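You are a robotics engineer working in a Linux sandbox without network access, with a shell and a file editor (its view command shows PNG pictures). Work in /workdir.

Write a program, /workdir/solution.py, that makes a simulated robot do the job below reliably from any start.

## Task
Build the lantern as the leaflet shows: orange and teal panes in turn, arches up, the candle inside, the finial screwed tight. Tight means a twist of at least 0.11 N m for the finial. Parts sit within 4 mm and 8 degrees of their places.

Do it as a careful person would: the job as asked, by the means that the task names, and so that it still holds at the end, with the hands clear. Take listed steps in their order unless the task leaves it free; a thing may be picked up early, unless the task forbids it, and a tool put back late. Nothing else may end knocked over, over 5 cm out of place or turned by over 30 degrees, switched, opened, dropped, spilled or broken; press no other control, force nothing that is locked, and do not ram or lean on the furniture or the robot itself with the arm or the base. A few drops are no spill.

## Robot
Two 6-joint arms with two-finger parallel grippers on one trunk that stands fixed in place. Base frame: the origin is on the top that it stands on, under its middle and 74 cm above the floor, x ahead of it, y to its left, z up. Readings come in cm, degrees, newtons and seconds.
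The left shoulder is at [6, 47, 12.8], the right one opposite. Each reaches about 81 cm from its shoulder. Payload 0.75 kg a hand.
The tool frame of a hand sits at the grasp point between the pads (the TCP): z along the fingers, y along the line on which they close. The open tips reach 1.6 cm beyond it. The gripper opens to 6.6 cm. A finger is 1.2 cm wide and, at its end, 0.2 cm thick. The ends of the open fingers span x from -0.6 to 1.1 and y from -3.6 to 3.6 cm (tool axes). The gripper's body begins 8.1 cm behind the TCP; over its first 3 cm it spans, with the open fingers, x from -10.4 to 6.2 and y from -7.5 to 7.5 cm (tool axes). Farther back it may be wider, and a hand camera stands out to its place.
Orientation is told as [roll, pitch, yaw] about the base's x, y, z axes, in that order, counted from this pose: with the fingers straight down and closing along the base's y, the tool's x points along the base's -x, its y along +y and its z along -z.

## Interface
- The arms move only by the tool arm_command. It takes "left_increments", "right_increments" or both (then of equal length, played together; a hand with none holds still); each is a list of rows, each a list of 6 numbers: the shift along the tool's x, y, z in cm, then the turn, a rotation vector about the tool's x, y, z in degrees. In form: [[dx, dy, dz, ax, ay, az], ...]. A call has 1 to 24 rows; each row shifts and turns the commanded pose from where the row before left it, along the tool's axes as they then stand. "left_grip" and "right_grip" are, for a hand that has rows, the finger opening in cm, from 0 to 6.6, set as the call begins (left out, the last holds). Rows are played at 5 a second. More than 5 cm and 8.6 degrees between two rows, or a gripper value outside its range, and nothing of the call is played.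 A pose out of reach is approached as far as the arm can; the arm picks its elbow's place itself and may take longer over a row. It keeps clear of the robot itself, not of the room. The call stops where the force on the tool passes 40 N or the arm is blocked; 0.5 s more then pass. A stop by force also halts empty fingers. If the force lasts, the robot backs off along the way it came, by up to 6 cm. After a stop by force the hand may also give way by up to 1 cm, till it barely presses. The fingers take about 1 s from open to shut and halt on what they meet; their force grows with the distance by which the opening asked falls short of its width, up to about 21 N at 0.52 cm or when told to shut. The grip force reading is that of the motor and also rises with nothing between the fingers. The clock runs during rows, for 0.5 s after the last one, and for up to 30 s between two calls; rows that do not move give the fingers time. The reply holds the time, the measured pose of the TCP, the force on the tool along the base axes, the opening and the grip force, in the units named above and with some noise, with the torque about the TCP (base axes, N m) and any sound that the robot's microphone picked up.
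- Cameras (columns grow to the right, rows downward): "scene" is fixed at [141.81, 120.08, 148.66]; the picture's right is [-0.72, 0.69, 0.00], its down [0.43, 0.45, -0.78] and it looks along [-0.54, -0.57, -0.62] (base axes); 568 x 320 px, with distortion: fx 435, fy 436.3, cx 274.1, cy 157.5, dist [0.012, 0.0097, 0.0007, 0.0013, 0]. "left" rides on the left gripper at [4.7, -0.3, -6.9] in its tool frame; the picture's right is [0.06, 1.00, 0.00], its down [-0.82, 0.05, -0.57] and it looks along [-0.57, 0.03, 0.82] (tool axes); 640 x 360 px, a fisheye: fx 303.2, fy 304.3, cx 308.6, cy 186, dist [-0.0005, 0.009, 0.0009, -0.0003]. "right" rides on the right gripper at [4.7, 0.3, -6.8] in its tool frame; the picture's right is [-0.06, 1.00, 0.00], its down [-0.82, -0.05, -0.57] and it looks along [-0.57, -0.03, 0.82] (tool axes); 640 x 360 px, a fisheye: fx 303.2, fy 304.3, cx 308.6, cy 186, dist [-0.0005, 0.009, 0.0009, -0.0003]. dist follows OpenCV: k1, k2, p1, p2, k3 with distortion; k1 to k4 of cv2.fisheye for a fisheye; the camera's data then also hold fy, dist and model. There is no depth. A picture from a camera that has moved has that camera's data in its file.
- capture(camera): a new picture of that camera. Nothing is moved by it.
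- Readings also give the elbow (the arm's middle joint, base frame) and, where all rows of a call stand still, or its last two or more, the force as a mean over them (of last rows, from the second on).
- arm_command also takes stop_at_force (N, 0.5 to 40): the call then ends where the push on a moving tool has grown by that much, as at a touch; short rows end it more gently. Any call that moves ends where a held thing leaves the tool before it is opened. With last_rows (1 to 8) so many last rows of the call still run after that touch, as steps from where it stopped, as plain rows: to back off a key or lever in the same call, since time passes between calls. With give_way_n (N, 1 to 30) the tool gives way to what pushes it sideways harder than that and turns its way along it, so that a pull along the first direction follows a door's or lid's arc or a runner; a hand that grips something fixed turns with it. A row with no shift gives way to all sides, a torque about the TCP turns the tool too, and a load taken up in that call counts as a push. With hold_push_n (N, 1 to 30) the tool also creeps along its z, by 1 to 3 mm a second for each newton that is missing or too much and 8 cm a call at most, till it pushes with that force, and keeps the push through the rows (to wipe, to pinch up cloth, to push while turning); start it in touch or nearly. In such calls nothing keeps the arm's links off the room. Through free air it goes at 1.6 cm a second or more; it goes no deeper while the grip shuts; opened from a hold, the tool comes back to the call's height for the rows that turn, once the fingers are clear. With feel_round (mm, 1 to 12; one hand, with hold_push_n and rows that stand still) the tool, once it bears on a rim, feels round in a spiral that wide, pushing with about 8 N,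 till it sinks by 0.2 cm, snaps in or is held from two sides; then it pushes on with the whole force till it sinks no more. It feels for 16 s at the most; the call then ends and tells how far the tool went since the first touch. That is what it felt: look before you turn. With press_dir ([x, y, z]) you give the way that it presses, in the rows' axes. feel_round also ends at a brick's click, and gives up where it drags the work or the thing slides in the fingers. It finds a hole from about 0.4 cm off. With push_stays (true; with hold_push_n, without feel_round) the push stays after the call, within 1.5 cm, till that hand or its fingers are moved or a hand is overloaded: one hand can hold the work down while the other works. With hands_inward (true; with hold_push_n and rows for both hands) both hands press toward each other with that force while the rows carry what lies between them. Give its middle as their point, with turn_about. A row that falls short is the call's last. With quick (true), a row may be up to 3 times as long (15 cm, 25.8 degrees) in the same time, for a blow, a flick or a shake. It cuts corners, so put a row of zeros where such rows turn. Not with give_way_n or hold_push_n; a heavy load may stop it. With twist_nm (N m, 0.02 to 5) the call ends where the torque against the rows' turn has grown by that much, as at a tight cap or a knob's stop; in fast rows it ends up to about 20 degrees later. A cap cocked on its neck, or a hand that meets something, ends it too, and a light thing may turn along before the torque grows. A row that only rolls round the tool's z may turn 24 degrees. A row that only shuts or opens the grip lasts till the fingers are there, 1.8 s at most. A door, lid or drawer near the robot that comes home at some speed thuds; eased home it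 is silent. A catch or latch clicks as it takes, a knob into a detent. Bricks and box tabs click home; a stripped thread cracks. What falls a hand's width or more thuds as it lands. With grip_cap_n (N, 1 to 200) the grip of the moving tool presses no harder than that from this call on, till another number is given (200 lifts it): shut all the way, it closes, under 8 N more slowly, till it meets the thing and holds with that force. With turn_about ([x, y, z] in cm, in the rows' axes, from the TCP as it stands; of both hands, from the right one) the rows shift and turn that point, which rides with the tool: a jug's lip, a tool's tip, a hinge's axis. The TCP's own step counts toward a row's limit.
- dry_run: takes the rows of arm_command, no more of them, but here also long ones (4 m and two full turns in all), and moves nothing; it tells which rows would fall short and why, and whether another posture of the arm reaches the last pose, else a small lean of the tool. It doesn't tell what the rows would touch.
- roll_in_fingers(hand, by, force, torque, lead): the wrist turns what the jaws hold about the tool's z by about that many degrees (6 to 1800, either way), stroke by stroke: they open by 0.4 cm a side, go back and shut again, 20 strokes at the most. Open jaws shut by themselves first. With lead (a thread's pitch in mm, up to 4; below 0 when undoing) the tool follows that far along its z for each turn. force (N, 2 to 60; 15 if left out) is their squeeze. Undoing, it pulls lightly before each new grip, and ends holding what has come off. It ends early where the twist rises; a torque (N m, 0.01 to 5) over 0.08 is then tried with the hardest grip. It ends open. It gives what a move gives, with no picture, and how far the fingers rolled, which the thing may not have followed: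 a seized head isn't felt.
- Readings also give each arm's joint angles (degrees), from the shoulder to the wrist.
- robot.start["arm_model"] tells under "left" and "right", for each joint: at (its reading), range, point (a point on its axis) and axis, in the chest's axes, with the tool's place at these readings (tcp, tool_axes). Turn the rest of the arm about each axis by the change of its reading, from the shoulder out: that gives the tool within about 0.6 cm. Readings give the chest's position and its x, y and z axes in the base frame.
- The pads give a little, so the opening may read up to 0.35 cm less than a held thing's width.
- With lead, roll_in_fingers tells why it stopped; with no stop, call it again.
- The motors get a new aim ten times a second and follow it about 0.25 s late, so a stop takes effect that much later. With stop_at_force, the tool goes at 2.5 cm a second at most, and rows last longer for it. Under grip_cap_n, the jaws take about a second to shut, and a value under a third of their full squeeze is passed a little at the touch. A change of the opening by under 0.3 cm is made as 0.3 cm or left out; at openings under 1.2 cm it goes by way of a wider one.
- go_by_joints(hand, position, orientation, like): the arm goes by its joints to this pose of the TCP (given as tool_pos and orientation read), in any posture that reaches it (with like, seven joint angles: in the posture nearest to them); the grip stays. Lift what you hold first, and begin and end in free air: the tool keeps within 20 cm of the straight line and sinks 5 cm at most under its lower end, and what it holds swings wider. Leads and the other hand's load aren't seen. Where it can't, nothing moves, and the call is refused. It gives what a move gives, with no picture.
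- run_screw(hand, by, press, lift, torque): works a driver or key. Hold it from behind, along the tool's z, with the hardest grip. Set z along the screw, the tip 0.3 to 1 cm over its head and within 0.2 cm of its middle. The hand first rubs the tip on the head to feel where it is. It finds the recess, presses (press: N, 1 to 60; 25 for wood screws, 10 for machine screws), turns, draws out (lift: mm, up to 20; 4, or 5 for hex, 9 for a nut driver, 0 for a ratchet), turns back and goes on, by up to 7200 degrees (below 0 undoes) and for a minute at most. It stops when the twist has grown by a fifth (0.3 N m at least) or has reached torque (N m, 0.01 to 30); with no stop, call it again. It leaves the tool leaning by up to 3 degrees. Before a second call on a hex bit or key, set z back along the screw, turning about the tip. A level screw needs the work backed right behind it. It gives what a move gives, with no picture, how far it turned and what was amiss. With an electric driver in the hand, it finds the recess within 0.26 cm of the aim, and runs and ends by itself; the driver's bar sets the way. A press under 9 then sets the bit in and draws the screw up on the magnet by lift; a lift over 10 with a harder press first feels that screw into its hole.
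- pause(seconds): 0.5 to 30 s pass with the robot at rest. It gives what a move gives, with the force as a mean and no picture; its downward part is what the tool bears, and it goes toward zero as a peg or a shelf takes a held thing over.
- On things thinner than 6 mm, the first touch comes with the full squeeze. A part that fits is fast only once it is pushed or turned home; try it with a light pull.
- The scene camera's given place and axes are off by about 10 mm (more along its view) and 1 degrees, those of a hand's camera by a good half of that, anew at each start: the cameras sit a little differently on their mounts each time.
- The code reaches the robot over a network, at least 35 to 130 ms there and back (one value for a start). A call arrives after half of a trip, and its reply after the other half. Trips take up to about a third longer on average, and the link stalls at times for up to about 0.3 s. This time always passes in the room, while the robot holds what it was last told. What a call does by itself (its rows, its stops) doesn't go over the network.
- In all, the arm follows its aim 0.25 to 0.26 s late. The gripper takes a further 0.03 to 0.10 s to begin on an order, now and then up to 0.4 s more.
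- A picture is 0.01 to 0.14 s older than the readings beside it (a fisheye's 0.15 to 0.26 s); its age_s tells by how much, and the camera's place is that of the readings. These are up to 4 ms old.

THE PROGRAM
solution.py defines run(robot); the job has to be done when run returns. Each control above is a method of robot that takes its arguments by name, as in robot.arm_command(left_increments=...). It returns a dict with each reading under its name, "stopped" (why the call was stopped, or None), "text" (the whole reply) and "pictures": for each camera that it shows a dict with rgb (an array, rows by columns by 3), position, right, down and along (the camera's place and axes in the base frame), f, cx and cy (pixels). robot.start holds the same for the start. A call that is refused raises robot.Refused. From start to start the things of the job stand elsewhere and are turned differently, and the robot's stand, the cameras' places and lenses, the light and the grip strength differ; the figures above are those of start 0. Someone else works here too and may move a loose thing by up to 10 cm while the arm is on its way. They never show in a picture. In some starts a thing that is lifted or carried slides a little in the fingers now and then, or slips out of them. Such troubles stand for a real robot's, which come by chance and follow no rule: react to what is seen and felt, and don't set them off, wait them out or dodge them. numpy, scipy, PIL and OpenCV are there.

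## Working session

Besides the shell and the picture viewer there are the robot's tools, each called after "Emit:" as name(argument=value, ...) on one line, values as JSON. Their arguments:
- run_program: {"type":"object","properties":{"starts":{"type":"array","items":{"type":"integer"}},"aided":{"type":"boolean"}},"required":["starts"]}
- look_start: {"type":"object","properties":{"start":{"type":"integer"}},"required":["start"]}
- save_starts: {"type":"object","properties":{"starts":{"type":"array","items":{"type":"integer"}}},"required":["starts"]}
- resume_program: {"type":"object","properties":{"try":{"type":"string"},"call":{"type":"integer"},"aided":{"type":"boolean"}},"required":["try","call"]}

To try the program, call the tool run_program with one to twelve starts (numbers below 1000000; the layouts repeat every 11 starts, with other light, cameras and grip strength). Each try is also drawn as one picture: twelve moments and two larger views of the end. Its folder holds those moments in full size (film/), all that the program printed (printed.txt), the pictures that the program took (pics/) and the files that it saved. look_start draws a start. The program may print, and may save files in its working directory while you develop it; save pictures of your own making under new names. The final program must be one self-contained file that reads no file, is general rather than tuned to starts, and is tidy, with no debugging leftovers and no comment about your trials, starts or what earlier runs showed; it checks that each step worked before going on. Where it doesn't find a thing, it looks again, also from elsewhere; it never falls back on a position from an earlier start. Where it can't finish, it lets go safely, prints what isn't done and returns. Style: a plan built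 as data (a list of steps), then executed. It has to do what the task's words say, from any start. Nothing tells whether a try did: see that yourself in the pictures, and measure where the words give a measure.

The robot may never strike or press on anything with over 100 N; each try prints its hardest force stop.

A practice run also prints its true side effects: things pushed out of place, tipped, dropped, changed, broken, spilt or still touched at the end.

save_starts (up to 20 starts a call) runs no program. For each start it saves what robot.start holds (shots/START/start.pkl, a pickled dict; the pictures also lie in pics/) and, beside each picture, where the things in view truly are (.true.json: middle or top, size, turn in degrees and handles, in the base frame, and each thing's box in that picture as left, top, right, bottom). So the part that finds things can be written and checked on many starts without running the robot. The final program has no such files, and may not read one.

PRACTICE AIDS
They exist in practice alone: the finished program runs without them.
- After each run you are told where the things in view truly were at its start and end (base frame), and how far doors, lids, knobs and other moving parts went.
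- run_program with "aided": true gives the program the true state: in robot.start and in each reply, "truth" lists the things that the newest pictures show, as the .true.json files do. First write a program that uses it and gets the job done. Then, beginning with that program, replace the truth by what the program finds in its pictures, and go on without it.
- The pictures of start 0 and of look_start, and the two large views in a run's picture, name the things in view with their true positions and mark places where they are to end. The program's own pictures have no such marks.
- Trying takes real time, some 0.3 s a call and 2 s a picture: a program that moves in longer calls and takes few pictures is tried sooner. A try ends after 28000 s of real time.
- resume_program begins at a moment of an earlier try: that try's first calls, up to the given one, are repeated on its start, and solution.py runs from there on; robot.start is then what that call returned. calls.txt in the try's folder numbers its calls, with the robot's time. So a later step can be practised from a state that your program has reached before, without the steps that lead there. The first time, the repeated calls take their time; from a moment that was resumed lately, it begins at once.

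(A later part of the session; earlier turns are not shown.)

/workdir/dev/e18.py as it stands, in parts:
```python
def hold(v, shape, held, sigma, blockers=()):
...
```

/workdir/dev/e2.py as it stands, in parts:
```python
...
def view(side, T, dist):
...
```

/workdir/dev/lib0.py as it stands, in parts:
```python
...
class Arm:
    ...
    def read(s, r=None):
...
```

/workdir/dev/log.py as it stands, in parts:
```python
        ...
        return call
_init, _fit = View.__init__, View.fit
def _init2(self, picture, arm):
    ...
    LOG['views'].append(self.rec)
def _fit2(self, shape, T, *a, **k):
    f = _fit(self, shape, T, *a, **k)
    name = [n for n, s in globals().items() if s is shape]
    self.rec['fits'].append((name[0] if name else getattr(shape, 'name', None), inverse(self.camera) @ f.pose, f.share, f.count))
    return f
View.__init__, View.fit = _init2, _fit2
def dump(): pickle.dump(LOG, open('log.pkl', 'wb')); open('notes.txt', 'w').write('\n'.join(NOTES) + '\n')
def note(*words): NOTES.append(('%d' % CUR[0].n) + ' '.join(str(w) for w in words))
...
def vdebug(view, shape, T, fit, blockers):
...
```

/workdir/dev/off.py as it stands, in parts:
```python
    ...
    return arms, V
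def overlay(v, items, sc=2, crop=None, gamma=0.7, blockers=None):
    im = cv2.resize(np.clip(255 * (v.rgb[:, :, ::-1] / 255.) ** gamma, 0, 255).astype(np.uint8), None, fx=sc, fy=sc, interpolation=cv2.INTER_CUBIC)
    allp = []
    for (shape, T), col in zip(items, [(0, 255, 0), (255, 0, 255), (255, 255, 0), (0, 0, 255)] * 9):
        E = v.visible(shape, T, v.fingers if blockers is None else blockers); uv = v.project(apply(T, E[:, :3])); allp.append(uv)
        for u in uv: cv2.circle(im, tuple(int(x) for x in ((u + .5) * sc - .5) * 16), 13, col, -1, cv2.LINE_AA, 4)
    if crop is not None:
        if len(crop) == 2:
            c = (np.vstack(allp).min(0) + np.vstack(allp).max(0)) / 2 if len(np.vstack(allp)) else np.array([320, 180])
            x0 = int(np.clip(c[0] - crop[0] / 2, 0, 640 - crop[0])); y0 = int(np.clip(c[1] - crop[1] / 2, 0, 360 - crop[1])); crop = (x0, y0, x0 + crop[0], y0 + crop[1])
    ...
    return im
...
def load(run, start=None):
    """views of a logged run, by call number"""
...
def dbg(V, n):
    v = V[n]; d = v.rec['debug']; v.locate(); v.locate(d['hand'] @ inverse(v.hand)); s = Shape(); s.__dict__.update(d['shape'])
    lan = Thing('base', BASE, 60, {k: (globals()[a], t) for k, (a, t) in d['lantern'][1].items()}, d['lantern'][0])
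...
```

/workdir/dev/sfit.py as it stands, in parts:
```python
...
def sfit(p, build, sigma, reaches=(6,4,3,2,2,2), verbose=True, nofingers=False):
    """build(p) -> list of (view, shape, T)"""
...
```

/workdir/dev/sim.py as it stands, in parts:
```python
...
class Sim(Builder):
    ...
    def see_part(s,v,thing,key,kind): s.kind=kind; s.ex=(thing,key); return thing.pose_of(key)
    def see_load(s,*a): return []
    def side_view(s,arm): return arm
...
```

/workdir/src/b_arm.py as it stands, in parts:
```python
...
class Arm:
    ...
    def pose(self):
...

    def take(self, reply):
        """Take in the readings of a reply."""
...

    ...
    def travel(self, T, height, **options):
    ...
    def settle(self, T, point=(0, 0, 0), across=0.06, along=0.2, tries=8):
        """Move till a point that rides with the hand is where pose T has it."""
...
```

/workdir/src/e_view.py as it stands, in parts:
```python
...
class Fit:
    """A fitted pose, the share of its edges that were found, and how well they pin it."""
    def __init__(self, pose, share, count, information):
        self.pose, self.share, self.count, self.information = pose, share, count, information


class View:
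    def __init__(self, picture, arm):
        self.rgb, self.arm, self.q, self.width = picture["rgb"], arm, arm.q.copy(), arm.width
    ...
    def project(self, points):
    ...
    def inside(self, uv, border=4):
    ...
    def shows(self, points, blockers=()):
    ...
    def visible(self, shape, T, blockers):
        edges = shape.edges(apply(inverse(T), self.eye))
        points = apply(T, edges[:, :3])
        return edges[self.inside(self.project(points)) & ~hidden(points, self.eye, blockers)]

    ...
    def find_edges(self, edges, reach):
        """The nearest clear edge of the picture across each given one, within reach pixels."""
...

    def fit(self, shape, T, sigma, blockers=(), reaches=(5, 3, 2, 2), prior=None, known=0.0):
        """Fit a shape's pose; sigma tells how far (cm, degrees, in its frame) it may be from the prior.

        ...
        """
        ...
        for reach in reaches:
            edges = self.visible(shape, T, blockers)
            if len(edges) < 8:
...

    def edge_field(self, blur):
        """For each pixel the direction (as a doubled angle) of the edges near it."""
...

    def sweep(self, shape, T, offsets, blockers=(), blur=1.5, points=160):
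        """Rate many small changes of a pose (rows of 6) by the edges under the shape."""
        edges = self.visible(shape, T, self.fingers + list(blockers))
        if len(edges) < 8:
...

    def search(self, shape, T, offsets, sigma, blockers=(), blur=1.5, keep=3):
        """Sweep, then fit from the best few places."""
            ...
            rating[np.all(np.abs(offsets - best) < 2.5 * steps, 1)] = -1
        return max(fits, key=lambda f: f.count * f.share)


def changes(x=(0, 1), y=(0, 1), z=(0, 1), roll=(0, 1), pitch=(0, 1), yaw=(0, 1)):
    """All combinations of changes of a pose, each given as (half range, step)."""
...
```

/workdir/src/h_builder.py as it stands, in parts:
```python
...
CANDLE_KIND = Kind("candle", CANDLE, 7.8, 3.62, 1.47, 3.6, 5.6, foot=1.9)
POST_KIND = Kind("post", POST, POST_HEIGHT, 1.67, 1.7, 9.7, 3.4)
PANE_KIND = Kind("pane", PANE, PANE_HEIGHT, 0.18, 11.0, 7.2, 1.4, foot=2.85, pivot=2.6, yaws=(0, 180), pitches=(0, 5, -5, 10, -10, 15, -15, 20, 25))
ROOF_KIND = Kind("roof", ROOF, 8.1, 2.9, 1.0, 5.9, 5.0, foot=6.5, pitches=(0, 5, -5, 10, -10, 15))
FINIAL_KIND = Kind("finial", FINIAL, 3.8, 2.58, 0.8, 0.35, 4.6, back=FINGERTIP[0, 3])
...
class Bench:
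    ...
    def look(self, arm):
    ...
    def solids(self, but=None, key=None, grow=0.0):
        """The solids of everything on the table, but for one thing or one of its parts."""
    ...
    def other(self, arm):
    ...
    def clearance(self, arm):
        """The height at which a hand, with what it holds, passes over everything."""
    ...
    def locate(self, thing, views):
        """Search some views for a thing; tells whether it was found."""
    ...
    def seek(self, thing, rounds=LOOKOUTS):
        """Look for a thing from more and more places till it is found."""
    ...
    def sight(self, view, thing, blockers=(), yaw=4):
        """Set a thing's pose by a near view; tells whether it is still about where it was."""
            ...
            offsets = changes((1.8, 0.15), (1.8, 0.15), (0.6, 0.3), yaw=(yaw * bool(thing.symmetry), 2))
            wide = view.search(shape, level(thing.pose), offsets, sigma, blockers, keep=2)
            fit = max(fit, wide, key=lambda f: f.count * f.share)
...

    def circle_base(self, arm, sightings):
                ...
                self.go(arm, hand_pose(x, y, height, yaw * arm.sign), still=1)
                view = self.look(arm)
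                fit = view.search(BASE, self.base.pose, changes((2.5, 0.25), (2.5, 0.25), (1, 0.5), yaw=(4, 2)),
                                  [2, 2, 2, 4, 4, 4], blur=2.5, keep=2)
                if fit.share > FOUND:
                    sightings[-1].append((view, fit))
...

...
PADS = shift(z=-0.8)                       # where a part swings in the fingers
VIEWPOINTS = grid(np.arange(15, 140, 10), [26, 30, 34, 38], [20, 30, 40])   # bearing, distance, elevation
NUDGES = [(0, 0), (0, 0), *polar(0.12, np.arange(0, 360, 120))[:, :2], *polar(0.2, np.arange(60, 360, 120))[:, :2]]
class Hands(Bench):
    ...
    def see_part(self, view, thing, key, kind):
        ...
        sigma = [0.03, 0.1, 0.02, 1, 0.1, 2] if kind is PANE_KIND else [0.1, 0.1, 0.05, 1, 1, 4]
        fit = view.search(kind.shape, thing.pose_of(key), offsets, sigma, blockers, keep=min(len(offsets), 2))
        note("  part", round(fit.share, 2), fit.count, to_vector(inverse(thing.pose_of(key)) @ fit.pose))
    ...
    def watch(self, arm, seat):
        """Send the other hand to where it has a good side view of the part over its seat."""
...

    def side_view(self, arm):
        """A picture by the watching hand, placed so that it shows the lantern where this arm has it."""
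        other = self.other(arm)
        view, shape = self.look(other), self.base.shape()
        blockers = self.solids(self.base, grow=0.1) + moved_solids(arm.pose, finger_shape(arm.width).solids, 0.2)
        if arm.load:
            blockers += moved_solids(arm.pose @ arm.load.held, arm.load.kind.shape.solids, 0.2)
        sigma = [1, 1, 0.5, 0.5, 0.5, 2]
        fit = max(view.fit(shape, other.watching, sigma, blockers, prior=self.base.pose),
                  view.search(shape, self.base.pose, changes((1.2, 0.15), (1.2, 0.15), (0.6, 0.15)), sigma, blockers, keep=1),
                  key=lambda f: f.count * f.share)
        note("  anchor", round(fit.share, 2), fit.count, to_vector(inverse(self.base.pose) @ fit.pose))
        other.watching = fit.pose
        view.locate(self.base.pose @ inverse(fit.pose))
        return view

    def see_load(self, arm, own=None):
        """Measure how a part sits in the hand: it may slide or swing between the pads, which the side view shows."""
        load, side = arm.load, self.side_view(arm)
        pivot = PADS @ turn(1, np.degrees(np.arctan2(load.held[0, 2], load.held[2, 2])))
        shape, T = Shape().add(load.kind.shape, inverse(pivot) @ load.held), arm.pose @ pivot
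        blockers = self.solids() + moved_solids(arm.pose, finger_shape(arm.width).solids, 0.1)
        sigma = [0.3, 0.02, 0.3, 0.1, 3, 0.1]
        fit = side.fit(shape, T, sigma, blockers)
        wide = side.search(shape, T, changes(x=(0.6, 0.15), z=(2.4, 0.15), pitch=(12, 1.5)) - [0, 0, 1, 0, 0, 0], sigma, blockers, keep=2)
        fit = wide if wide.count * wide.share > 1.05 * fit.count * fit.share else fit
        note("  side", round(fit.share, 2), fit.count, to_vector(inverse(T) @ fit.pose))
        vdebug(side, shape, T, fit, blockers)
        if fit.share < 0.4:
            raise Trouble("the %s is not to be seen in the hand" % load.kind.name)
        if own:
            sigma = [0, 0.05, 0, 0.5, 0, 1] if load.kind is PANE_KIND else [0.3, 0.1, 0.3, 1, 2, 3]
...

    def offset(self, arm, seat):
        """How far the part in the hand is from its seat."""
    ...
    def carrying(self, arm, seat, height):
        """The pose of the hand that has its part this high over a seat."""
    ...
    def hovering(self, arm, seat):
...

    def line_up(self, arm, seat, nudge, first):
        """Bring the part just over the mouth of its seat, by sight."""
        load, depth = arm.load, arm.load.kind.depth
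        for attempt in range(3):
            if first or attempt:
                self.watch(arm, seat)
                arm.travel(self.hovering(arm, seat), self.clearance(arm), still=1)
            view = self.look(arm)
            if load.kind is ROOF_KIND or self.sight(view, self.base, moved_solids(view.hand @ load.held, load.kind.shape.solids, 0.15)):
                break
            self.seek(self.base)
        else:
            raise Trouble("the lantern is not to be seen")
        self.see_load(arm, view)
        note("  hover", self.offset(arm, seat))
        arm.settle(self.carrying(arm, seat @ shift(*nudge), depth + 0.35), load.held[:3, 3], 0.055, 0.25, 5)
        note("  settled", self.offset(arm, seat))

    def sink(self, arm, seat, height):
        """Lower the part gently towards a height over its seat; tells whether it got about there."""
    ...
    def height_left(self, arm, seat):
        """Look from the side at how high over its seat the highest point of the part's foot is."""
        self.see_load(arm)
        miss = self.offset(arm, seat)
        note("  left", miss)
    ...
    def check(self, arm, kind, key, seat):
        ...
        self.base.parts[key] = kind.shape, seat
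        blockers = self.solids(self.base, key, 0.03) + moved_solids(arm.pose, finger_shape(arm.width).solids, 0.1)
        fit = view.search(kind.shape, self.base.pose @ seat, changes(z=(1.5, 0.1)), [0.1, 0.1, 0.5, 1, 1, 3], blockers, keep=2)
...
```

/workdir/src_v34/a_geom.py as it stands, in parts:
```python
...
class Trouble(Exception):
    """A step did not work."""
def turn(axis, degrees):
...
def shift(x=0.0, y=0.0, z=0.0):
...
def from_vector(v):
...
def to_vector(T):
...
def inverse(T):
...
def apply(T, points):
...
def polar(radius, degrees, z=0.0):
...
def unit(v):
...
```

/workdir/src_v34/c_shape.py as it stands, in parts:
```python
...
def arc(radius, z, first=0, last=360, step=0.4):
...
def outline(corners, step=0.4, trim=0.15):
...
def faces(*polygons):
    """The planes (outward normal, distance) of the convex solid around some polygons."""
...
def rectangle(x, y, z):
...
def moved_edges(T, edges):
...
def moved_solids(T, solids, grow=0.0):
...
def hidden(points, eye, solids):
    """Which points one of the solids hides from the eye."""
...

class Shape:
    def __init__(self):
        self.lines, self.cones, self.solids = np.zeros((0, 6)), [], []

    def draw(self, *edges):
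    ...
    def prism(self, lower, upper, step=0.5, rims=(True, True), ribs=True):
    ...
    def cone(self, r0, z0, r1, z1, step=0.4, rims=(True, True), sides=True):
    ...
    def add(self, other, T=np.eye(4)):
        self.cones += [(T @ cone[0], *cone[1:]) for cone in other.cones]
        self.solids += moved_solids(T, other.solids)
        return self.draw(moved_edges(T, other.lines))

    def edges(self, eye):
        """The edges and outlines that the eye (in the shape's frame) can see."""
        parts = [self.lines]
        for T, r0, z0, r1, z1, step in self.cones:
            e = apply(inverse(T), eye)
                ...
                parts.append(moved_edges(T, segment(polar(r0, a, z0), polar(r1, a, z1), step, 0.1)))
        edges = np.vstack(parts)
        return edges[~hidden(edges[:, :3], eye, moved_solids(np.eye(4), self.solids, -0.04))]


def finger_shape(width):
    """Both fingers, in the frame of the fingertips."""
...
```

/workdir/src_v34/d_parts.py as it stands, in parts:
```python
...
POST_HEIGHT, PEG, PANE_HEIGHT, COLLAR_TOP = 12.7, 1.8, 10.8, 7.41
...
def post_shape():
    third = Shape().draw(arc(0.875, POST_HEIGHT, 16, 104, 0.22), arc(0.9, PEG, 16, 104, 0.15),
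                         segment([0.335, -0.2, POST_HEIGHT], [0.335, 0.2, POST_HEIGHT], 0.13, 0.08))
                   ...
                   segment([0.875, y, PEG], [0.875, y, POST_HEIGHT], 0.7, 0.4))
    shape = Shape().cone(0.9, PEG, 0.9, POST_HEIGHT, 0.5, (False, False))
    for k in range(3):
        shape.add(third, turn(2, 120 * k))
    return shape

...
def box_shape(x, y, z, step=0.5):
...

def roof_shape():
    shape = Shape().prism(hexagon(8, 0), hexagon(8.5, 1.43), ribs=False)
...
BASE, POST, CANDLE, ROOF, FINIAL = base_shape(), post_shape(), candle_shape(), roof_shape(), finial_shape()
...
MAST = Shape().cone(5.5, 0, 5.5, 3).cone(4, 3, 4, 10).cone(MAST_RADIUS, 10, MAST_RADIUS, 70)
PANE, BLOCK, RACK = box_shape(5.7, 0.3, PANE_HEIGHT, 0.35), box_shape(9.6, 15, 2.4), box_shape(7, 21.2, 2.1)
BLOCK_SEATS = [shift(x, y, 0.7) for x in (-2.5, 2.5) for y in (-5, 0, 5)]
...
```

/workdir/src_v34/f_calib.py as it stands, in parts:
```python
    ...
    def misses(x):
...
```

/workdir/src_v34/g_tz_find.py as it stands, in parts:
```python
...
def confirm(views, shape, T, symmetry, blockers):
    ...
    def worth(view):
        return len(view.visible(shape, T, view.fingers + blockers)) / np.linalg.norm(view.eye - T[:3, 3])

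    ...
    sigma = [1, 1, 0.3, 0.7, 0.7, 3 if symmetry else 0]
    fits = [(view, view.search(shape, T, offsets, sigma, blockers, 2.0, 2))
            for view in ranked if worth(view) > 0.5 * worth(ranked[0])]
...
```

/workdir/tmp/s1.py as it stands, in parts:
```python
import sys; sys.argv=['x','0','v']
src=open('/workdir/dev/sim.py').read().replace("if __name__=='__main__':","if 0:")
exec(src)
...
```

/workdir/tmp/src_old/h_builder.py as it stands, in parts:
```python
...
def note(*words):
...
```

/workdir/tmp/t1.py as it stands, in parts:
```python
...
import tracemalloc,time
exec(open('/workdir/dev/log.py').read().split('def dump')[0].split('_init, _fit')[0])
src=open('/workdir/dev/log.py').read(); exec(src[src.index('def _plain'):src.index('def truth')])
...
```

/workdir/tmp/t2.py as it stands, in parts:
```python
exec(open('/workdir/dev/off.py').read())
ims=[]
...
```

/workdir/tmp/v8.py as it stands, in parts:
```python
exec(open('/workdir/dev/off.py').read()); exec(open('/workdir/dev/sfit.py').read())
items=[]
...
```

```bash
cd /workdir && python - <<'E'
import re
def sub(path, old, new, count=1):
    s=open(path).read(); assert old in s,(path,old); open(path,'w').write(s.replace(old,new,count))
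p='src/e_view.py'; s=open(p).read()
a=s.index('    def fit(self'); b=s.index('    def edge_field')
s=s[:a]+'''    def misses(self, T, edges, found, across, ok):
        """How far (pixels) the found edges are from those of the pose T, and how a change of T moves these."""
        points = apply(T, edges[:, :3])
        uv = self.project(points)
        pull = np.stack([np.sum((self.project(points + 0.01 * T[:3, k]) - uv) * across, 1) / 0.01 for k in range(3)], 1)
        return np.sum((found - uv) * across, 1), np.hstack([pull, np.radians(np.cross(edges[:, :3], pull))]), ok

'''+s[b:]
a=s.index('    def search(self'); b=s.index('def changes(')
s=s[:a]+'''
def fit_pose(views, shape, T, sigma, blockers=(), reaches=(5, 3, 2, 2), prior=None):
    """Fit a shape's pose; sigma tells how far (cm, degrees, in its frame) it may be from the prior."""
    prior = T if prior is None else prior
    stiffness = np.diag(1 / np.maximum(np.asarray(sigma, float), 1e-4) ** 2)
    for reach in reaches:
        shown = [(view, view.visible(shape, T, blockers)) for view in views]
        matches = [(view, edges, *view.find_edges(moved_edges(T, edges), reach)) for view, edges in shown if len(edges) >= 8]
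        if not matches:
            return Fit(prior, 0.0, 0, np.zeros((6, 6)))
        for _ in range(3):
            miss, J, ok = map(np.concatenate, zip(*[view.misses(T, *match) for view, *match in matches]))
            weight = ok / (1 + (miss / (0.25 * reach)) ** 2) / (0.5 * reach) ** 2
            information = J.T @ (J * weight[:, None])
            away = to_vector(inverse(prior) @ T)
            T = T @ from_vector(np.linalg.solve(information + stiffness, J.T @ (weight * miss) - stiffness @ away))
    good = ok & (np.abs(miss) < 0.9)
    return Fit(T, good.mean(), int(good.sum()), information)


def search_pose(views, shape, T, offsets, sigma, blockers=(), blur=1.5, keep=2):
    """Sweep, then fit from the best few places."""
    rating, fits = sum(view.sweep(shape, T, offsets, blockers, blur) for view in views), []
    steps = np.array([np.diff(np.unique(c)).min() if np.ptp(c) else 1 for c in offsets.T])
    for _ in range(min(keep, len(offsets))):
        best = offsets[rating.argmax()]
        fits.append(fit_pose(views, shape, T @ from_vector(best), sigma, blockers))
        rating[np.all(np.abs(offsets - best) < 2.5 * steps, 1)] = -np.inf
    return max(fits, key=Fit.merit)


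'''+s[b:]
s=s.replace('''        self.pose, self.share, self.count, self.information = pose, share, count, information
''','''        self.pose, self.share, self.count, self.information = pose, share, count, information

    def merit(self):
        return self.share * self.count
''')
s=s.replace('''        points = apply(T, edges[:, :3])
        return edges[self.inside(self.project(points)) & ~hidden(points, self.eye, blockers)]''','''        return edges[self.shows(apply(T, edges[:, :3]), blockers)]''')
s=s.replace("edges = self.visible(shape, T, self.fingers + list(blockers))","edges = self.visible(shape, T, blockers)")
open(p,'w').write(s)
for f in ('f_calib','g_tz_find','h_builder','i_steps'):
    p='src/%s.py'%f; s=open(p).read()
    s=re.sub(r'\b(view|side|own)\.(fit|search)\(',r'\2_pose([\1], ',s)
    s=s.replace(', keep=2)',')').replace('key=lambda f: f.count * f.share','key=Fit.merit').replace('blockers, 2.0, 2)','blockers, 2.0)').replace(', keep=min(len(offsets), 2))',')')
    s=s.replace('view.visible(shape, T, view.fingers + blockers)','view.visible(shape, T, blockers)')
    open(p,'w').write(s)
# marks
p='src/c_shape.py'
sub(p,'self.lines, self.cones, self.solids = np.zeros((0, 6)), [], []','self.lines, self.cones, self.prints, self.solids = np.zeros((0, 6)), [], [], []')
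sub(p,'''        self.solids += moved_solids(T, other.solids)
''','''        self.prints += [(T @ face, lines) for face, lines in other.prints]
        self.solids += moved_solids(T, other.solids)
''')
sub(p,'''        parts = [self.lines]
''','''        parts = [self.lines] + [moved_edges(face, lines) for face, lines in self.prints
                                if unit(apply(inverse(face), eye))[1] > 0.3]
''')
sub(p,'''class Shape:
''','''class Shape:
    """Sharp edges, cones (for their outlines), prints on faces that look along their +y, and solids."""

''')
p='src/d_parts.py'
sub(p,'''def roof_shape():''','''def pane_shape():
    half = np.array([[1.85, 0, 0.8], [1.85, 0, 6.5], [1.7, 0, 7.7], [1.42, 0, 8.33], [0.42, 0, 9.42], [0, 0, 10.1]])
    shape, window = box_shape(5.7, 0.3, PANE_HEIGHT, 0.35), outline(np.vstack([half, half[-2::-1] * [-1, 1, 1]]), 0.3)
    shape.prints = [(turn(2, side) @ shift(y=0.15), window) for side in (0, 180)]
    return shape


def roof_shape():''')
sub(p,'PANE, BLOCK, RACK = box_shape(5.7, 0.3, PANE_HEIGHT, 0.35),','PANE, BLOCK, RACK = pane_shape(),')
sub(p,'''    for k in range(3):
        shape.add(third, turn(2, 120 * k))
''','''    shape.prism(*[polar(0.63, np.array([180, 300, 60]), z) for z in (0, PEG - 0.1)], 0.25, (True, False))
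    for k in range(3):
        shape.add(third, turn(2, 120 * k))
''')
s=open('dev/log.py').read()
a=s.index('def _fit2'); b=s.index('def dump')
s=s[:a]+'''def fit_pose(views, shape, T, *a, **k):
    f = _fit(views, shape, T, *a, **k)
    name = [n for n, s in globals().items() if s is shape]
    for v in views: v.rec['fits'].append((name[0] if name else None, inverse(v.camera) @ f.pose, f.share, f.count))
    return f
View.__init__ = _init2
'''+s[b:]
s=s.replace('_init, _fit = View.__init__, View.fit','_init, _fit = View.__init__, fit_pose')
open('dev/log.py','w').write(s)
s=open('dev/off.py').read()
s=s.replace("E = v.visible(shape, T, v.fingers if blockers is None else blockers)","E = v.visible(shape, T, blockers or [])").replace("s = Shape(); s.__dict__.update(d['shape'])","s = Shape(); s.__dict__.update(d['shape'])")
s+='''
def partpose(V, n):
    """view, fitted pose of the held part, its prior pose"""
    v, s, d, lan = dbg(V, n); nxt = [m for m in V.ns if m >= n - 1 and V.recs[m].get('load')][0]; held = V.recs[nxt]['load'][1]
    return v, d, lan
'''
open('dev/off.py','w').write(s)
E
grep -n "fit_pose\|search_pose" src/[f-i]*.py | cut -c1-170
cat > tmp/t4.py <<'E'
exec(open('/workdir/dev/off.py').read()); exec(open('/workdir/dev/sfit.py').read())
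def all_edges(shape, eye):
    s = Shape(); s.lines = shape.lines; s.cones = shape.cones; s.prints=shape.prints
    return s.edges(eye)
items={'pane':[],'post':[]}
for st in (225,229):
    L,V=load(35,st)
    for i,n in enumerate(V.ns):
        r=V.recs[n]
        if r.get('load') and 'debug' in r and r['load'][0] in items:
            v,s,d,lan=dbg(V,n); held=r['load'][1]; pivot=PADS@turn(1,np.degrees(np.arctan2(held[0,2],held[2,2])))
            w,_,d2,_=dbg(V,V.ns[i+1]); w.fingers=w.fingers+d2['blockers']
            if d2['share']>.55: items[r['load'][0]].append((w,d['pose']@inverse(pivot)@held))
def pane(p):
    half = np.array([[p[0], 0, p[1]], [p[0], 0, 6.5], [p[2], 0, 7.7], [p[3], 0, 8.33], [0.42, 0, 9.42], [0, 0, 10.1]])
    W=np.vstack([half, half[-2::-1] * [-1, 1, 1]])
    def ol(C,ns): return np.vstack([np.hstack([a+(np.arange(n)[:,None]+.5)/n*(b-a),np.tile(unit(b-a),(n,1))]) for a,b,n in zip(C,np.roll(C,-1,0),ns)])
    shape=Shape(); lo,hi=rectangle(p[4],p[6],0),rectangle(p[4],p[6],p[5]); shape.solids=[faces(lo,hi)]
    shape.draw(ol(lo,[15,1,15,1]),ol(hi,[15,1,15,1]),*[ol(np.array([a,b]),[28,1])[:28] for a,b in zip(lo,hi)])
    shape.prints=[(turn(2,side)@shift(y=p[6]),ol(W,[18,4,2,4,2,2,4,2,4,18,12])) for side in (0,180)]
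    return shape
I=items['pane']; print(len(I))
p,sd=sfit([1.85,.8,1.7,1.42,2.85,10.8,.15]+[0]*3*len(I),lambda p:[(v,pane(p),T@from_vector(np.array([p[7+3*k],0,p[8+3*k],0,p[9+3*k],0]))) for k,(v,T) in enumerate(I)],[.2]*6+[.05]+[.3,.3,2]*len(I),(4,3,2,2))
print(p[:7],sd[:7]); print(p[7:].reshape(-1,3).T)
def post(p):
    sh=Shape().cone(p[3],p[2],p[3],POST_HEIGHT,10,(False,False),False); sh.cones=[(np.eye(4),p[3],2.0,p[3],POST_HEIGHT,.5)]
    a=np.arange(24)*15.; sh.draw(np.hstack([polar(p[3],a,p[2]),polar(1,a+90)]))
    lo,hi=[polar(p[0],np.array([180,300,60]),z) for z in (p[1],p[2])]; sh.solids.append(faces(lo,hi))
    sg=lambda a,b,n: np.hstack([a+(np.arange(n)[:,None]+1)/(n+1)*(b-a),np.tile(unit(b-a),(n,1))])
    return sh.draw(*[sg(a,b,6) for a,b in zip(lo,hi)],*[sg(a,b,4) for a,b in zip(lo,np.roll(lo,1,0))])
I=items['post']; print(len(I))
p,sd=sfit([.63,0,1.7,.9]+[0]*2*len(I),lambda p:[(v,post(p),T@shift(p[4+2*k],p[5+2*k])) for k,(v,T) in enumerate(I)],[.2,.3,.3,.1]+[.1,.1]*len(I),(4,3,2,2))
print(p[:4],sd[:4])
E
python tmp/t4.py
```

```text
src/f_calib.py:15:        fit = fit_pose([view], shape, view.hand @ from_vector(start), [1, 1, 1, 0.8, 0.8, 0.8], reaches=(4, 3, 2, 2))
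src/g_tz_find.py:68:    fits = [(view, search_pose([view], shape, T, offsets, sigma, blockers, 2.0))
src/g_tz_find.py:108:        fit = search_pose([view], rack.shape(), rack.pose, changes((2, 0.25), (2, 0.25)), [1, 1, 0.5, 1, 1, 2], blur=2.0)
src/h_builder.py:132:        fit = fit_pose([view], shape, thing.pose, sigma, blockers, prior=level(thing.pose))
src/h_builder.py:135:            wide = search_pose([view], shape, level(thing.pose), offsets, sigma, blockers)
src/h_builder.py:149:                fit = search_pose([view], BASE, self.base.pose, changes((2.5, 0.25), (2.5, 0.25), (1, 0.5), yaw=(4, 2)),
src/h_builder.py:248:        fit = search_pose([view], kind.shape, thing.pose_of(key), offsets, sigma, blockers)
src/h_builder.py:323:        fit = max(fit_pose([view], shape, other.watching, sigma, blockers, prior=self.base.pose),
src/h_builder.py:324:                  search_pose([view], shape, self.base.pose, changes((1.2, 0.15), (1.2, 0.15), (0.6, 0.15)), sigma, blockers, keep=1),
src/h_builder.py:338:        fit = fit_pose([side], shape, T, sigma, blockers)
src/h_builder.py:339:        wide = search_pose([side], shape, T, changes(x=(0.6, 0.15), z=(2.4, 0.15), pitch=(12, 1.5)) - [0, 0, 1, 0, 0, 0], sigma, blockers)
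src/h_builder.py:347:            near = fit_pose([own], shape, fit.pose, sigma, known=fit.information)
src/h_builder.py:417:        fit = search_pose([view], kind.shape, self.base.pose @ seat, changes(z=(1.5, 0.1)), [0.1, 0.1, 0.5, 1, 1, 3], blockers)
src/i_steps.py:196:            roof = search_pose([view], top, seat, changes((0.6, 0.2), (0.6, 0.2), yaw=(28, 2)), [0.5, 0.5, 0.5, 1, 1, 5])
8
share 0.825 n 1409 med 0.37
[ 1.811  0.84   1.757  1.565  2.806 10.771  0.114] [0.007 0.015 0.022 0.034 0.005 0.017 0.01 ]
[[-0.009 -0.055  0.096  0.053  0.009  0.012  0.186  0.087]
 [-0.005  0.018 -0.004  0.012  0.025  0.005 -0.051 -0.013]
 [-0.262  0.01  -1.191 -0.106 -0.179 -0.269  0.688 -0.351]]
17
share 0.761 n 1074 med 0.392
[0.645 0.129 1.777 0.853] [0.011 0.023 0.017 0.005]
```

```bash
cd /workdir && python - <<'E'
def sub(path, old, new, count=1):
    s=open(path).read(); assert old in s,(path,old); open(path,'w').write(s.replace(old,new,count))
p='src/d_parts.py'
sub(p,"[[1.85, 0, 0.8], [1.85, 0, 6.5], [1.7, 0, 7.7], [1.42, 0, 8.33], [0.42, 0, 9.42], [0, 0, 10.1]]","[[1.81, 0, 0.84], [1.81, 0, 7.4], [1.55, 0, 8.35], [1.0, 0, 8.98], [0.42, 0, 9.45], [0, 0, 10.1]]")
sub(p,"box_shape(5.7, 0.3, PANE_HEIGHT, 0.35)","box_shape(5.63, 0.27, PANE_HEIGHT, 0.35)")
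sub(p,"shift(y=0.15), window","shift(y=0.135), window")
sub(p,"polar(0.63, np.array([180, 300, 60]), z) for z in (0, PEG - 0.1)]","polar(0.645, np.array([180, 300, 60]), z) for z in (0.1, PEG)]")
sub(p,"Shape().cone(0.9, PEG, 0.9, POST_HEIGHT, 0.5, (False, False))","Shape().cone(0.88, PEG, 0.88, POST_HEIGHT, 0.5, (False, False))")
sub(p,"arc(0.9, PEG, 16, 104, 0.15)","arc(0.88, PEG, 16, 104, 0.15)")
E
cat > tmp/t5.py <<'E'
exec(open('/workdir/dev/off.py').read())
K={k.name:k for k in (CANDLE_KIND,POST_KIND,PANE_KIND,ROOF_KIND,FINIAL_KIND)}
def joint(views,kind,hand,held,blockers):
    pivot=PADS@turn(1,np.degrees(np.arctan2(held[0,2],held[2,2]))); shape=Shape().add(kind.shape,inverse(pivot)@held); T=hand@pivot
    sigma=[0.3,0.05,0.3,0.5,2,1 if kind is PANE_KIND else 3]
    fit=fit_pose(views,shape,T,sigma,blockers)
    wide=search_pose(views,shape,T,changes(x=(0.45,0.15),z=(2.2,0.1),pitch=(12,1))-[0,0,1,0,0,0],sigma,blockers)
    return shape,T,fit,wide
import time
for st in map(int,sys.argv[1:]):
    L,V=load(35,st)
    for i,n in enumerate(V.ns):
        r=V.recs[n]
        if r.get('load') and 'debug' in r:
            v,s,d,lan=dbg(V,n); w,_,d2,_=dbg(V,V.ns[i+1]); kind=K[r['load'][0]]
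            t0=time.time(); shape,T,fit,wide=joint([v,w],kind,v.hand,r['load'][1],d2['blockers'])
            f=lambda f:'%.2f %3d %s'%(f.share,f.count,to_vector(inverse(T)@f.pose).round(2))
            tr=[t for t in r['truth'] if (' pane' if kind.name=='pane' else kind.name) in t['name']]; best=max(fit,wide,key=Fit.merit); P=best.pose@inverse(inverse(v.hand)@T)@r['load'][1]
            c=apply(P,[0,0,kind.height/2]); t=min(tr,key=lambda t:np.linalg.norm(t['centre']-c)) if tr else None
            print(st,n,kind.name,f(fit),'| W '+f(wide) if np.abs(to_vector(inverse(fit.pose)@wide.pose)*[1,1,1,.1,.1,.1]).max()>.05 else '', 'err',(c-t['centre']).round(1) if t else '')
print(time.time()-t0)
E
(python tmp/t5.py 225 > tmp/o1 & python tmp/t5.py 229 > tmp/o2; wait); cat tmp/o1 tmp/o2 | sed 's/  */ /g'
```

```text
225 87 candle 0.65 112 [ 0.05 -0.03 0. 0.2 -0.14 0.12] | W 0.66 113 [ 0.07 -0.03 -0.16 -0.05 0.26 0.05] err [ 0.2 0.3 -0. ]
225 100 candle 0.32 54 [-0.02 0.01 -0.03 -0.06 1.6 0.26] | W 0.59 105 [-0.16 -0. -1.32 -0.18 -6.26 -0.01] err [ 0.3 0.2 -0.1]
225 111 candle 0.29 51 [ 0.01 -0.01 -0.01 -0.21 1.44 -0.14] | W 0.56 98 [-0.25 -0.01 -1.09 0.09 -7.41 -0.23] err [0.2 0.3 0.2]
225 123 candle 0.63 110 [-0.12 0.01 0.04 -0.18 -2.08 0.04] | W 0.60 104 [-0.14 0. 0.15 -0.09 -2.52 0.01] err [ 0.3 0.2 -0.1]
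225 152 post 0.70 187 [ 0.16 0.01 -0.07 0.06 0.55 0.9 ] | W 0.80 215 [ 0.19 0.02 -0.03 -0.06 0.89 -0.01] err [0.4 0.1 0.1]
225 180 post 0.76 214 [ 0.07 0.02 0.1 -0.03 -0.11 0.68] err [0.3 0.2 0. ]
225 208 post 0.66 163 [ 0.03 0.07 0.04 -0.22 -0.62 0.74] err [0.2 0.1 0.2]
225 239 post 0.78 179 [ 0.04 0.06 0.06 -0.15 0.22 0.03] | W 0.80 183 [ 0.02 0.06 0.12 -0.14 0.05 0.24] err [0.2 0.1 0.2]
225 269 post 0.77 193 [ 0.08 0.02 -0.06 0.1 0.01 3.04] | W 0.80 201 [ 0.09 0.03 -0.1 0.05 0.11 3.59] err [ 0.2 0.2 -0.1]
225 302 post 0.78 143 [ 0.02 -0.02 0.17 -0.19 0.31 -1.35] | W 0.78 177 [-0.01 0. 0.13 0.31 1.17 -1.22] err [0.3 0.2 0. ]
225 327 pane 0.73 219 [ 0.02 -0.01 0.03 -0.39 0.27 0.77] err [0.1 0.2 0.1]
225 357 pane 0.84 267 [-0.04 0.02 0.13 -0.25 -0.21 0.21] err [0. 0.2 0.2]
0.8022873401641846
229 69 candle 0.57 98 [-0. -0.03 0.08 -0.13 -0.55 0.21] err [-0.1 0.2 -0.1]
229 79 candle 0.36 67 [ 0.04 -0.01 0.22 -0.18 0.36 0.05] | W 0.59 104 [-0.04 -0. 1.14 -0.02 -1.58 0. ] err [-0.1 0.2 -0.1]
229 91 candle 0.47 79 [ 0.02 -0.01 -0.1 -0.05 -0.55 0.04] | W 0.65 111 [ 0.03 -0.01 -0.85 -0.01 -2.38 0.04] err [-0.1 0.1 0.1]
229 102 candle 0.58 103 [ 0.01 0.01 0.12 -0.51 -3.06 -0.14] | W 0.64 112 [-0. 0.01 0.19 -0.53 -3.58 -0.12] err [-0.1 0.2 -0. ]
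229 128 post 0.71 208 [-0.01 -0.01 0.04 -0.3 0.71 -0.25] err [-0.2 0. -0. ]
229 138 post 0.65 180 [ 0.1 -0.02 -0.12 -0.26 -0.26 -2.76] | W 0.74 214 [ 0.1 -0.01 -0.44 -0.29 -0.03 -0.28] err [-0.2 0. -0. ]
229 165 post 0.74 159 [-0.03 0.06 0.05 -0.06 0.27 -0.74] err [-0.1 0.1 0. ]
229 176 post 0.71 173 [ 0.11 0. -0.08 -0.02 0.6 -0.58] err [-0.1 0.1 -0. ]
229 203 post 0.70 187 [0.03 0. 0.1 0.21 0.09 0.58] err [-0.1 0.1 -0. ]
229 213 post 0.64 170 [-0.08 0. 0.15 -0.07 0.19 -0.02] | W 0.64 175 [ 0.07 0. -0.08 -0.02 1.51 0.31] err [-0.2 0.1 -0. ]
229 244 post 0.75 194 [-0.03 0.03 0.09 -0.48 0.48 -0.73] err [-0.1 0.1 -0.1]
229 254 post 0.58 151 [ 0.01 -0. -0.07 0.02 0.29 -1.49] | W 0.77 203 [-0.02 0. -0.45 -0.01 -0.15 0.24] err [-0. 0.2 0.1]
229 268 post 0.57 146 [ 0.03 0.01 -0.06 0.31 0.16 -0.81] | W 0.75 194 [ 0.02 0. -0.83 0.37 0.02 -0.02] err [-0. 0.2 -0. ]
229 294 post 0.72 196 [-0.02 -0.01 0.06 -0.14 1.04 -1.09] err [-0.1 0.1 0.1]
229 324 post 0.67 179 [ 0.12 0.03 -0.02 -0.03 0.75 1.06] err [-0. 0.2 -0.1]
229 352 pane 0.73 196 [-0.12 -0.01 -0.07 -0.05 0.27 -0.08] err [-0. 0.3 0.1]
229 385 pane 0.83 256 [-0. -0.02 0.03 0. -0.24 -0.25] err [-0.1 0.2 0.1]
229 413 pane 0.82 278 [ 0.05 -0. 0.09 0.12 -0.27 -0.03] err [-0.1 0.2 0.2]
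229 447 pane 0.89 279 [-0.01 -0.01 0.04 0.13 -0.23 -0.1 ] err [-0.1 0.2 0.2]
229 475 pane 0.85 264 [-0.02 -0. 0.14 0.17 -0.64 -0.03] err [-0. 0.2 0.2]
229 504 pane 0.70 210 [ 0.03 -0. 0.14 0.25 -0.17 -0.18] err [-0.1 0.2 -0. ]
229 514 pane 0.68 204 [-0.24 -0.03 0.2 -0.3 1.03 0.14] err [-0.1 0.2 0.2]
229 551 roof 0.73 303 [ 0.01 -0. 0. -0. -0.03 -0.05] err [-0. 0.2 -0.1]
229 596 finial 0.74 112 [ 0.01 -0. -0.02 -0.19 0.12 -0.08] err [-0.2 -0. 0.1]
229 604 finial 0.79 121 [-0.02 0. 0.08 -0.26 0.08 0.04] err [-0.1 0. 0.1]
0.411639928817749
```

```bash
cd /workdir && python - <<'E'
def sub(path, old, new, count=1):
    s=open(path).read(); assert old in s,(path,old); open(path,'w').write(s.replace(old,new,count))
sub('src/c_shape.py','''        edges = np.vstack(parts)
''','''        edges = np.vstack(parts)
        edges = edges[np.abs(np.sum(unit(edges[:, :3] - eye) * edges[:, 3:], 1)) < 0.992]
''')
h='src/h_builder.py'; s=open(h).read()
a=s.index('    def side_view('); b=s.index('    def offset(')
s=s[:a]+'''    def side_view(self, arm):
        """A picture by the watching hand, placed so that it shows the lantern where this arm has it."""
        other = self.other(arm)
        view, shape = self.look(other), self.base.shape()
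        blockers, sigma = self.solids(self.base, grow=0.1) + arm.solids(0.2), [1, 1, 0.5, 0.5, 0.5, 2]
        fit = fit_pose([view], shape, other.watching, sigma, blockers, prior=self.base.pose)
        if other.watching is self.base.pose or fit.share < 0.6:
            offsets = changes((1.2, 0.15), (1.2, 0.15), (0.6, 0.15))
            fit = max(fit, search_pose([view], shape, self.base.pose, offsets, sigma, blockers, keep=1), key=Fit.merit)
        note("  anchor", round(fit.share, 2), fit.count, to_vector(inverse(self.base.pose) @ fit.pose))
        other.watching = fit.pose
        view.locate(self.base.pose @ inverse(fit.pose))
        return view

    def see_load(self, arm):
        """Measure the lantern and the part in the hand, which may have slid or swung between the pads."""
        load, own = arm.load, self.look(arm)
        found = load.kind is ROOF_KIND or self.sight(own, self.base, arm.solids(0.15))
        views = [own, self.side_view(arm)]
        pivot = PADS @ turn(1, np.degrees(np.arctan2(load.held[0, 2], load.held[2, 2])))
        shape, T = Shape().add(load.kind.shape, inverse(pivot) @ load.held), arm.pose @ pivot
        blockers, sigma = self.solids() + own.fingers, [0.3, 0.05, 0.3, 0.5, 2, 1 if load.kind is PANE_KIND else 3]
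        near = fit_pose(views, shape, T, sigma, blockers)
        fit = max(near, search_pose(views, shape, T, SLIDES, sigma, blockers), key=lambda f: f.merit() * (1.06 if f is near else 1))
        note("  held", round(fit.share, 2), fit.count, to_vector(inverse(T) @ fit.pose), "near %.2f" % near.share)
        for view in views: vdebug(view, shape, T, fit, blockers)
        if found and fit.share > 0.45:
            load.held = inverse(arm.pose) @ fit.pose @ inverse(pivot) @ load.held
        return found and fit.share > 0.45

'''+s[b:]
a=s.index('    def line_up('); b=s.index('    def sink(')
s=s[:a]+'''    def line_up(self, arm, seat, nudge, first):
        """Bring the part just over the mouth of its seat, by sight."""
        load, depth = arm.load, arm.load.kind.depth
        for attempt in range(3):
            if first or attempt:
                self.watch(arm, seat)
                arm.travel(self.hovering(arm, seat), self.clearance(arm), still=1)
            if self.see_load(arm):
                break
            self.seek(self.base)
        else:
            raise Trouble("the lantern or the %s is not to be seen" % load.kind.name)
        note("  hover", self.offset(arm, seat))
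        arm.settle(self.carrying(arm, seat @ shift(*nudge), depth + 0.35), load.held[:3, 3], 0.055, 0.25, 5)
        note("  settled", self.offset(arm, seat))

'''+s[b:]
s=s.replace('''VIEWPOINTS = ''','''SLIDES = changes(x=(0.45, 0.15), z=(2.2, 0.1), pitch=(12, 1)) - [0, 0, 1, 0, 0, 0]
VIEWPOINTS = ''',1)
s=s.replace("self.solids(self.base, key, 0.03) + moved_solids(arm.pose, finger_shape(arm.width).solids, 0.1)","self.solids(self.base, key, 0.03) + arm.solids(0.1)")
s=s.replace("foot=2.85","foot=2.8")
open(h,'w').write(s)
sub('src/i_steps.py','''            view = self.look(arm)
            self.sight(view, self.base, moved_solids(view.hand @ arm.load.held, FINIAL.solids, 0.1))
            self.see_load(arm, view)
''','''            self.see_load(arm)
''')
sub('src/b_arm.py','''    def take(self, reply):''','''    def solids(self, grow):
        """The solids of the fingers and of what they hold."""
        held = moved_solids(self.load.held, self.load.kind.shape.solids) if self.load else []
        return moved_solids(self.pose, finger_shape(self.width).solids + held, grow)

    def take(self, reply):''')
sub('dev/sim.py','def see_load(s,*a): return []','def see_load(s,*a): return True')
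E
python tmp/t5.py 225 | sed 's/  */ /g' | sed -n 5,12p
cat > dev/moved.py <<'E'
import pickle,glob,sys,numpy as np
for pat in sys.argv[1:]:
  for f in sorted(glob.glob('/workdir/runs/%s/log.pkl'%pat)):
    L=pickle.load(open(f,'rb')); last={}; out=[]
    st=[(s[0],s[1]) for s in L['states']]
    for n,name,kw,r in L['calls']:
        for t in r.get('truth') or []:
            k=t['name']
            if 'post' in k and 'block' not in k or ' pane' in k: continue
            c=np.array(t['centre'])
            if k in last and np.linalg.norm(c[:2]-last[k][1][:2])>1.5 and abs(c[2]-last[k][1][2])<.3 and (k!='lantern base' or n>st[min(1,len(st)-1)][0] or n<=st[0][0]) and (c[2]<4.3 or 'leaf' in k):
                out.append('%s %s->%s calls %d-%d (%s)'%(k,last[k][1][:2],c[:2],last[k][0],n,[s[1] for s in st if s[0]>=n][:1]))
            last[k]=n,c
    if out: print(f.split('/')[3],out)
E
python dev/moved.py '028*' '03*'; dev/build.sh
```

```text
225 152 post 0.70 187 [ 0.16 0.01 -0.07 0.06 0.55 0.9 ] | W 0.80 215 [ 0.19 0.02 -0.03 -0.06 0.89 -0.01] err [0.4 0.1 0.1]
225 180 post 0.76 214 [ 0.07 0.02 0.1 -0.03 -0.11 0.68] err [0.3 0.2 0. ]
225 208 post 0.66 163 [ 0.03 0.07 0.04 -0.22 -0.62 0.74] err [0.2 0.1 0.2]
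225 239 post 0.78 179 [ 0.04 0.06 0.06 -0.15 0.22 0.03] err [0.2 0.1 0.1]
225 269 post 0.74 148 [ 0.08 0.03 -0.05 -0.03 -0.06 2.07] | W 0.79 155 [ 0.1 0.03 -0.12 -0.08 0.09 3.74] err [ 0.2 0.2 -0.1]
225 302 post 0.77 119 [ 0.03 -0.01 0.14 -0.1 0.45 -1.07] | W 0.80 126 [ 0.02 0.04 0.01 0.57 1.34 -0.49] err [ 0.3 0.2 -0.1]
225 327 pane 0.79 188 [ 0.07 0.02 0.01 -0.07 -0.14 0.39] err [-0. 0.1 0.1]
225 357 pane 0.85 265 [-0.04 0.02 0.13 -0.24 -0.21 0.2 ] err [0. 0.2 0.2]
031_start216 ["finial [  3.1 -15.4]->[  8.9 -19.3] calls 362-363 (['the finial'])"]
034_start227 ["lantern roof [ 5.9 26.2]->[ 2.6 17.2] calls 366-367 (['the roof'])"]
034_start228 ["finial [  1.6 -14.7]->[  9.9 -16.4] calls 419-420 (['the finial'])"]
```

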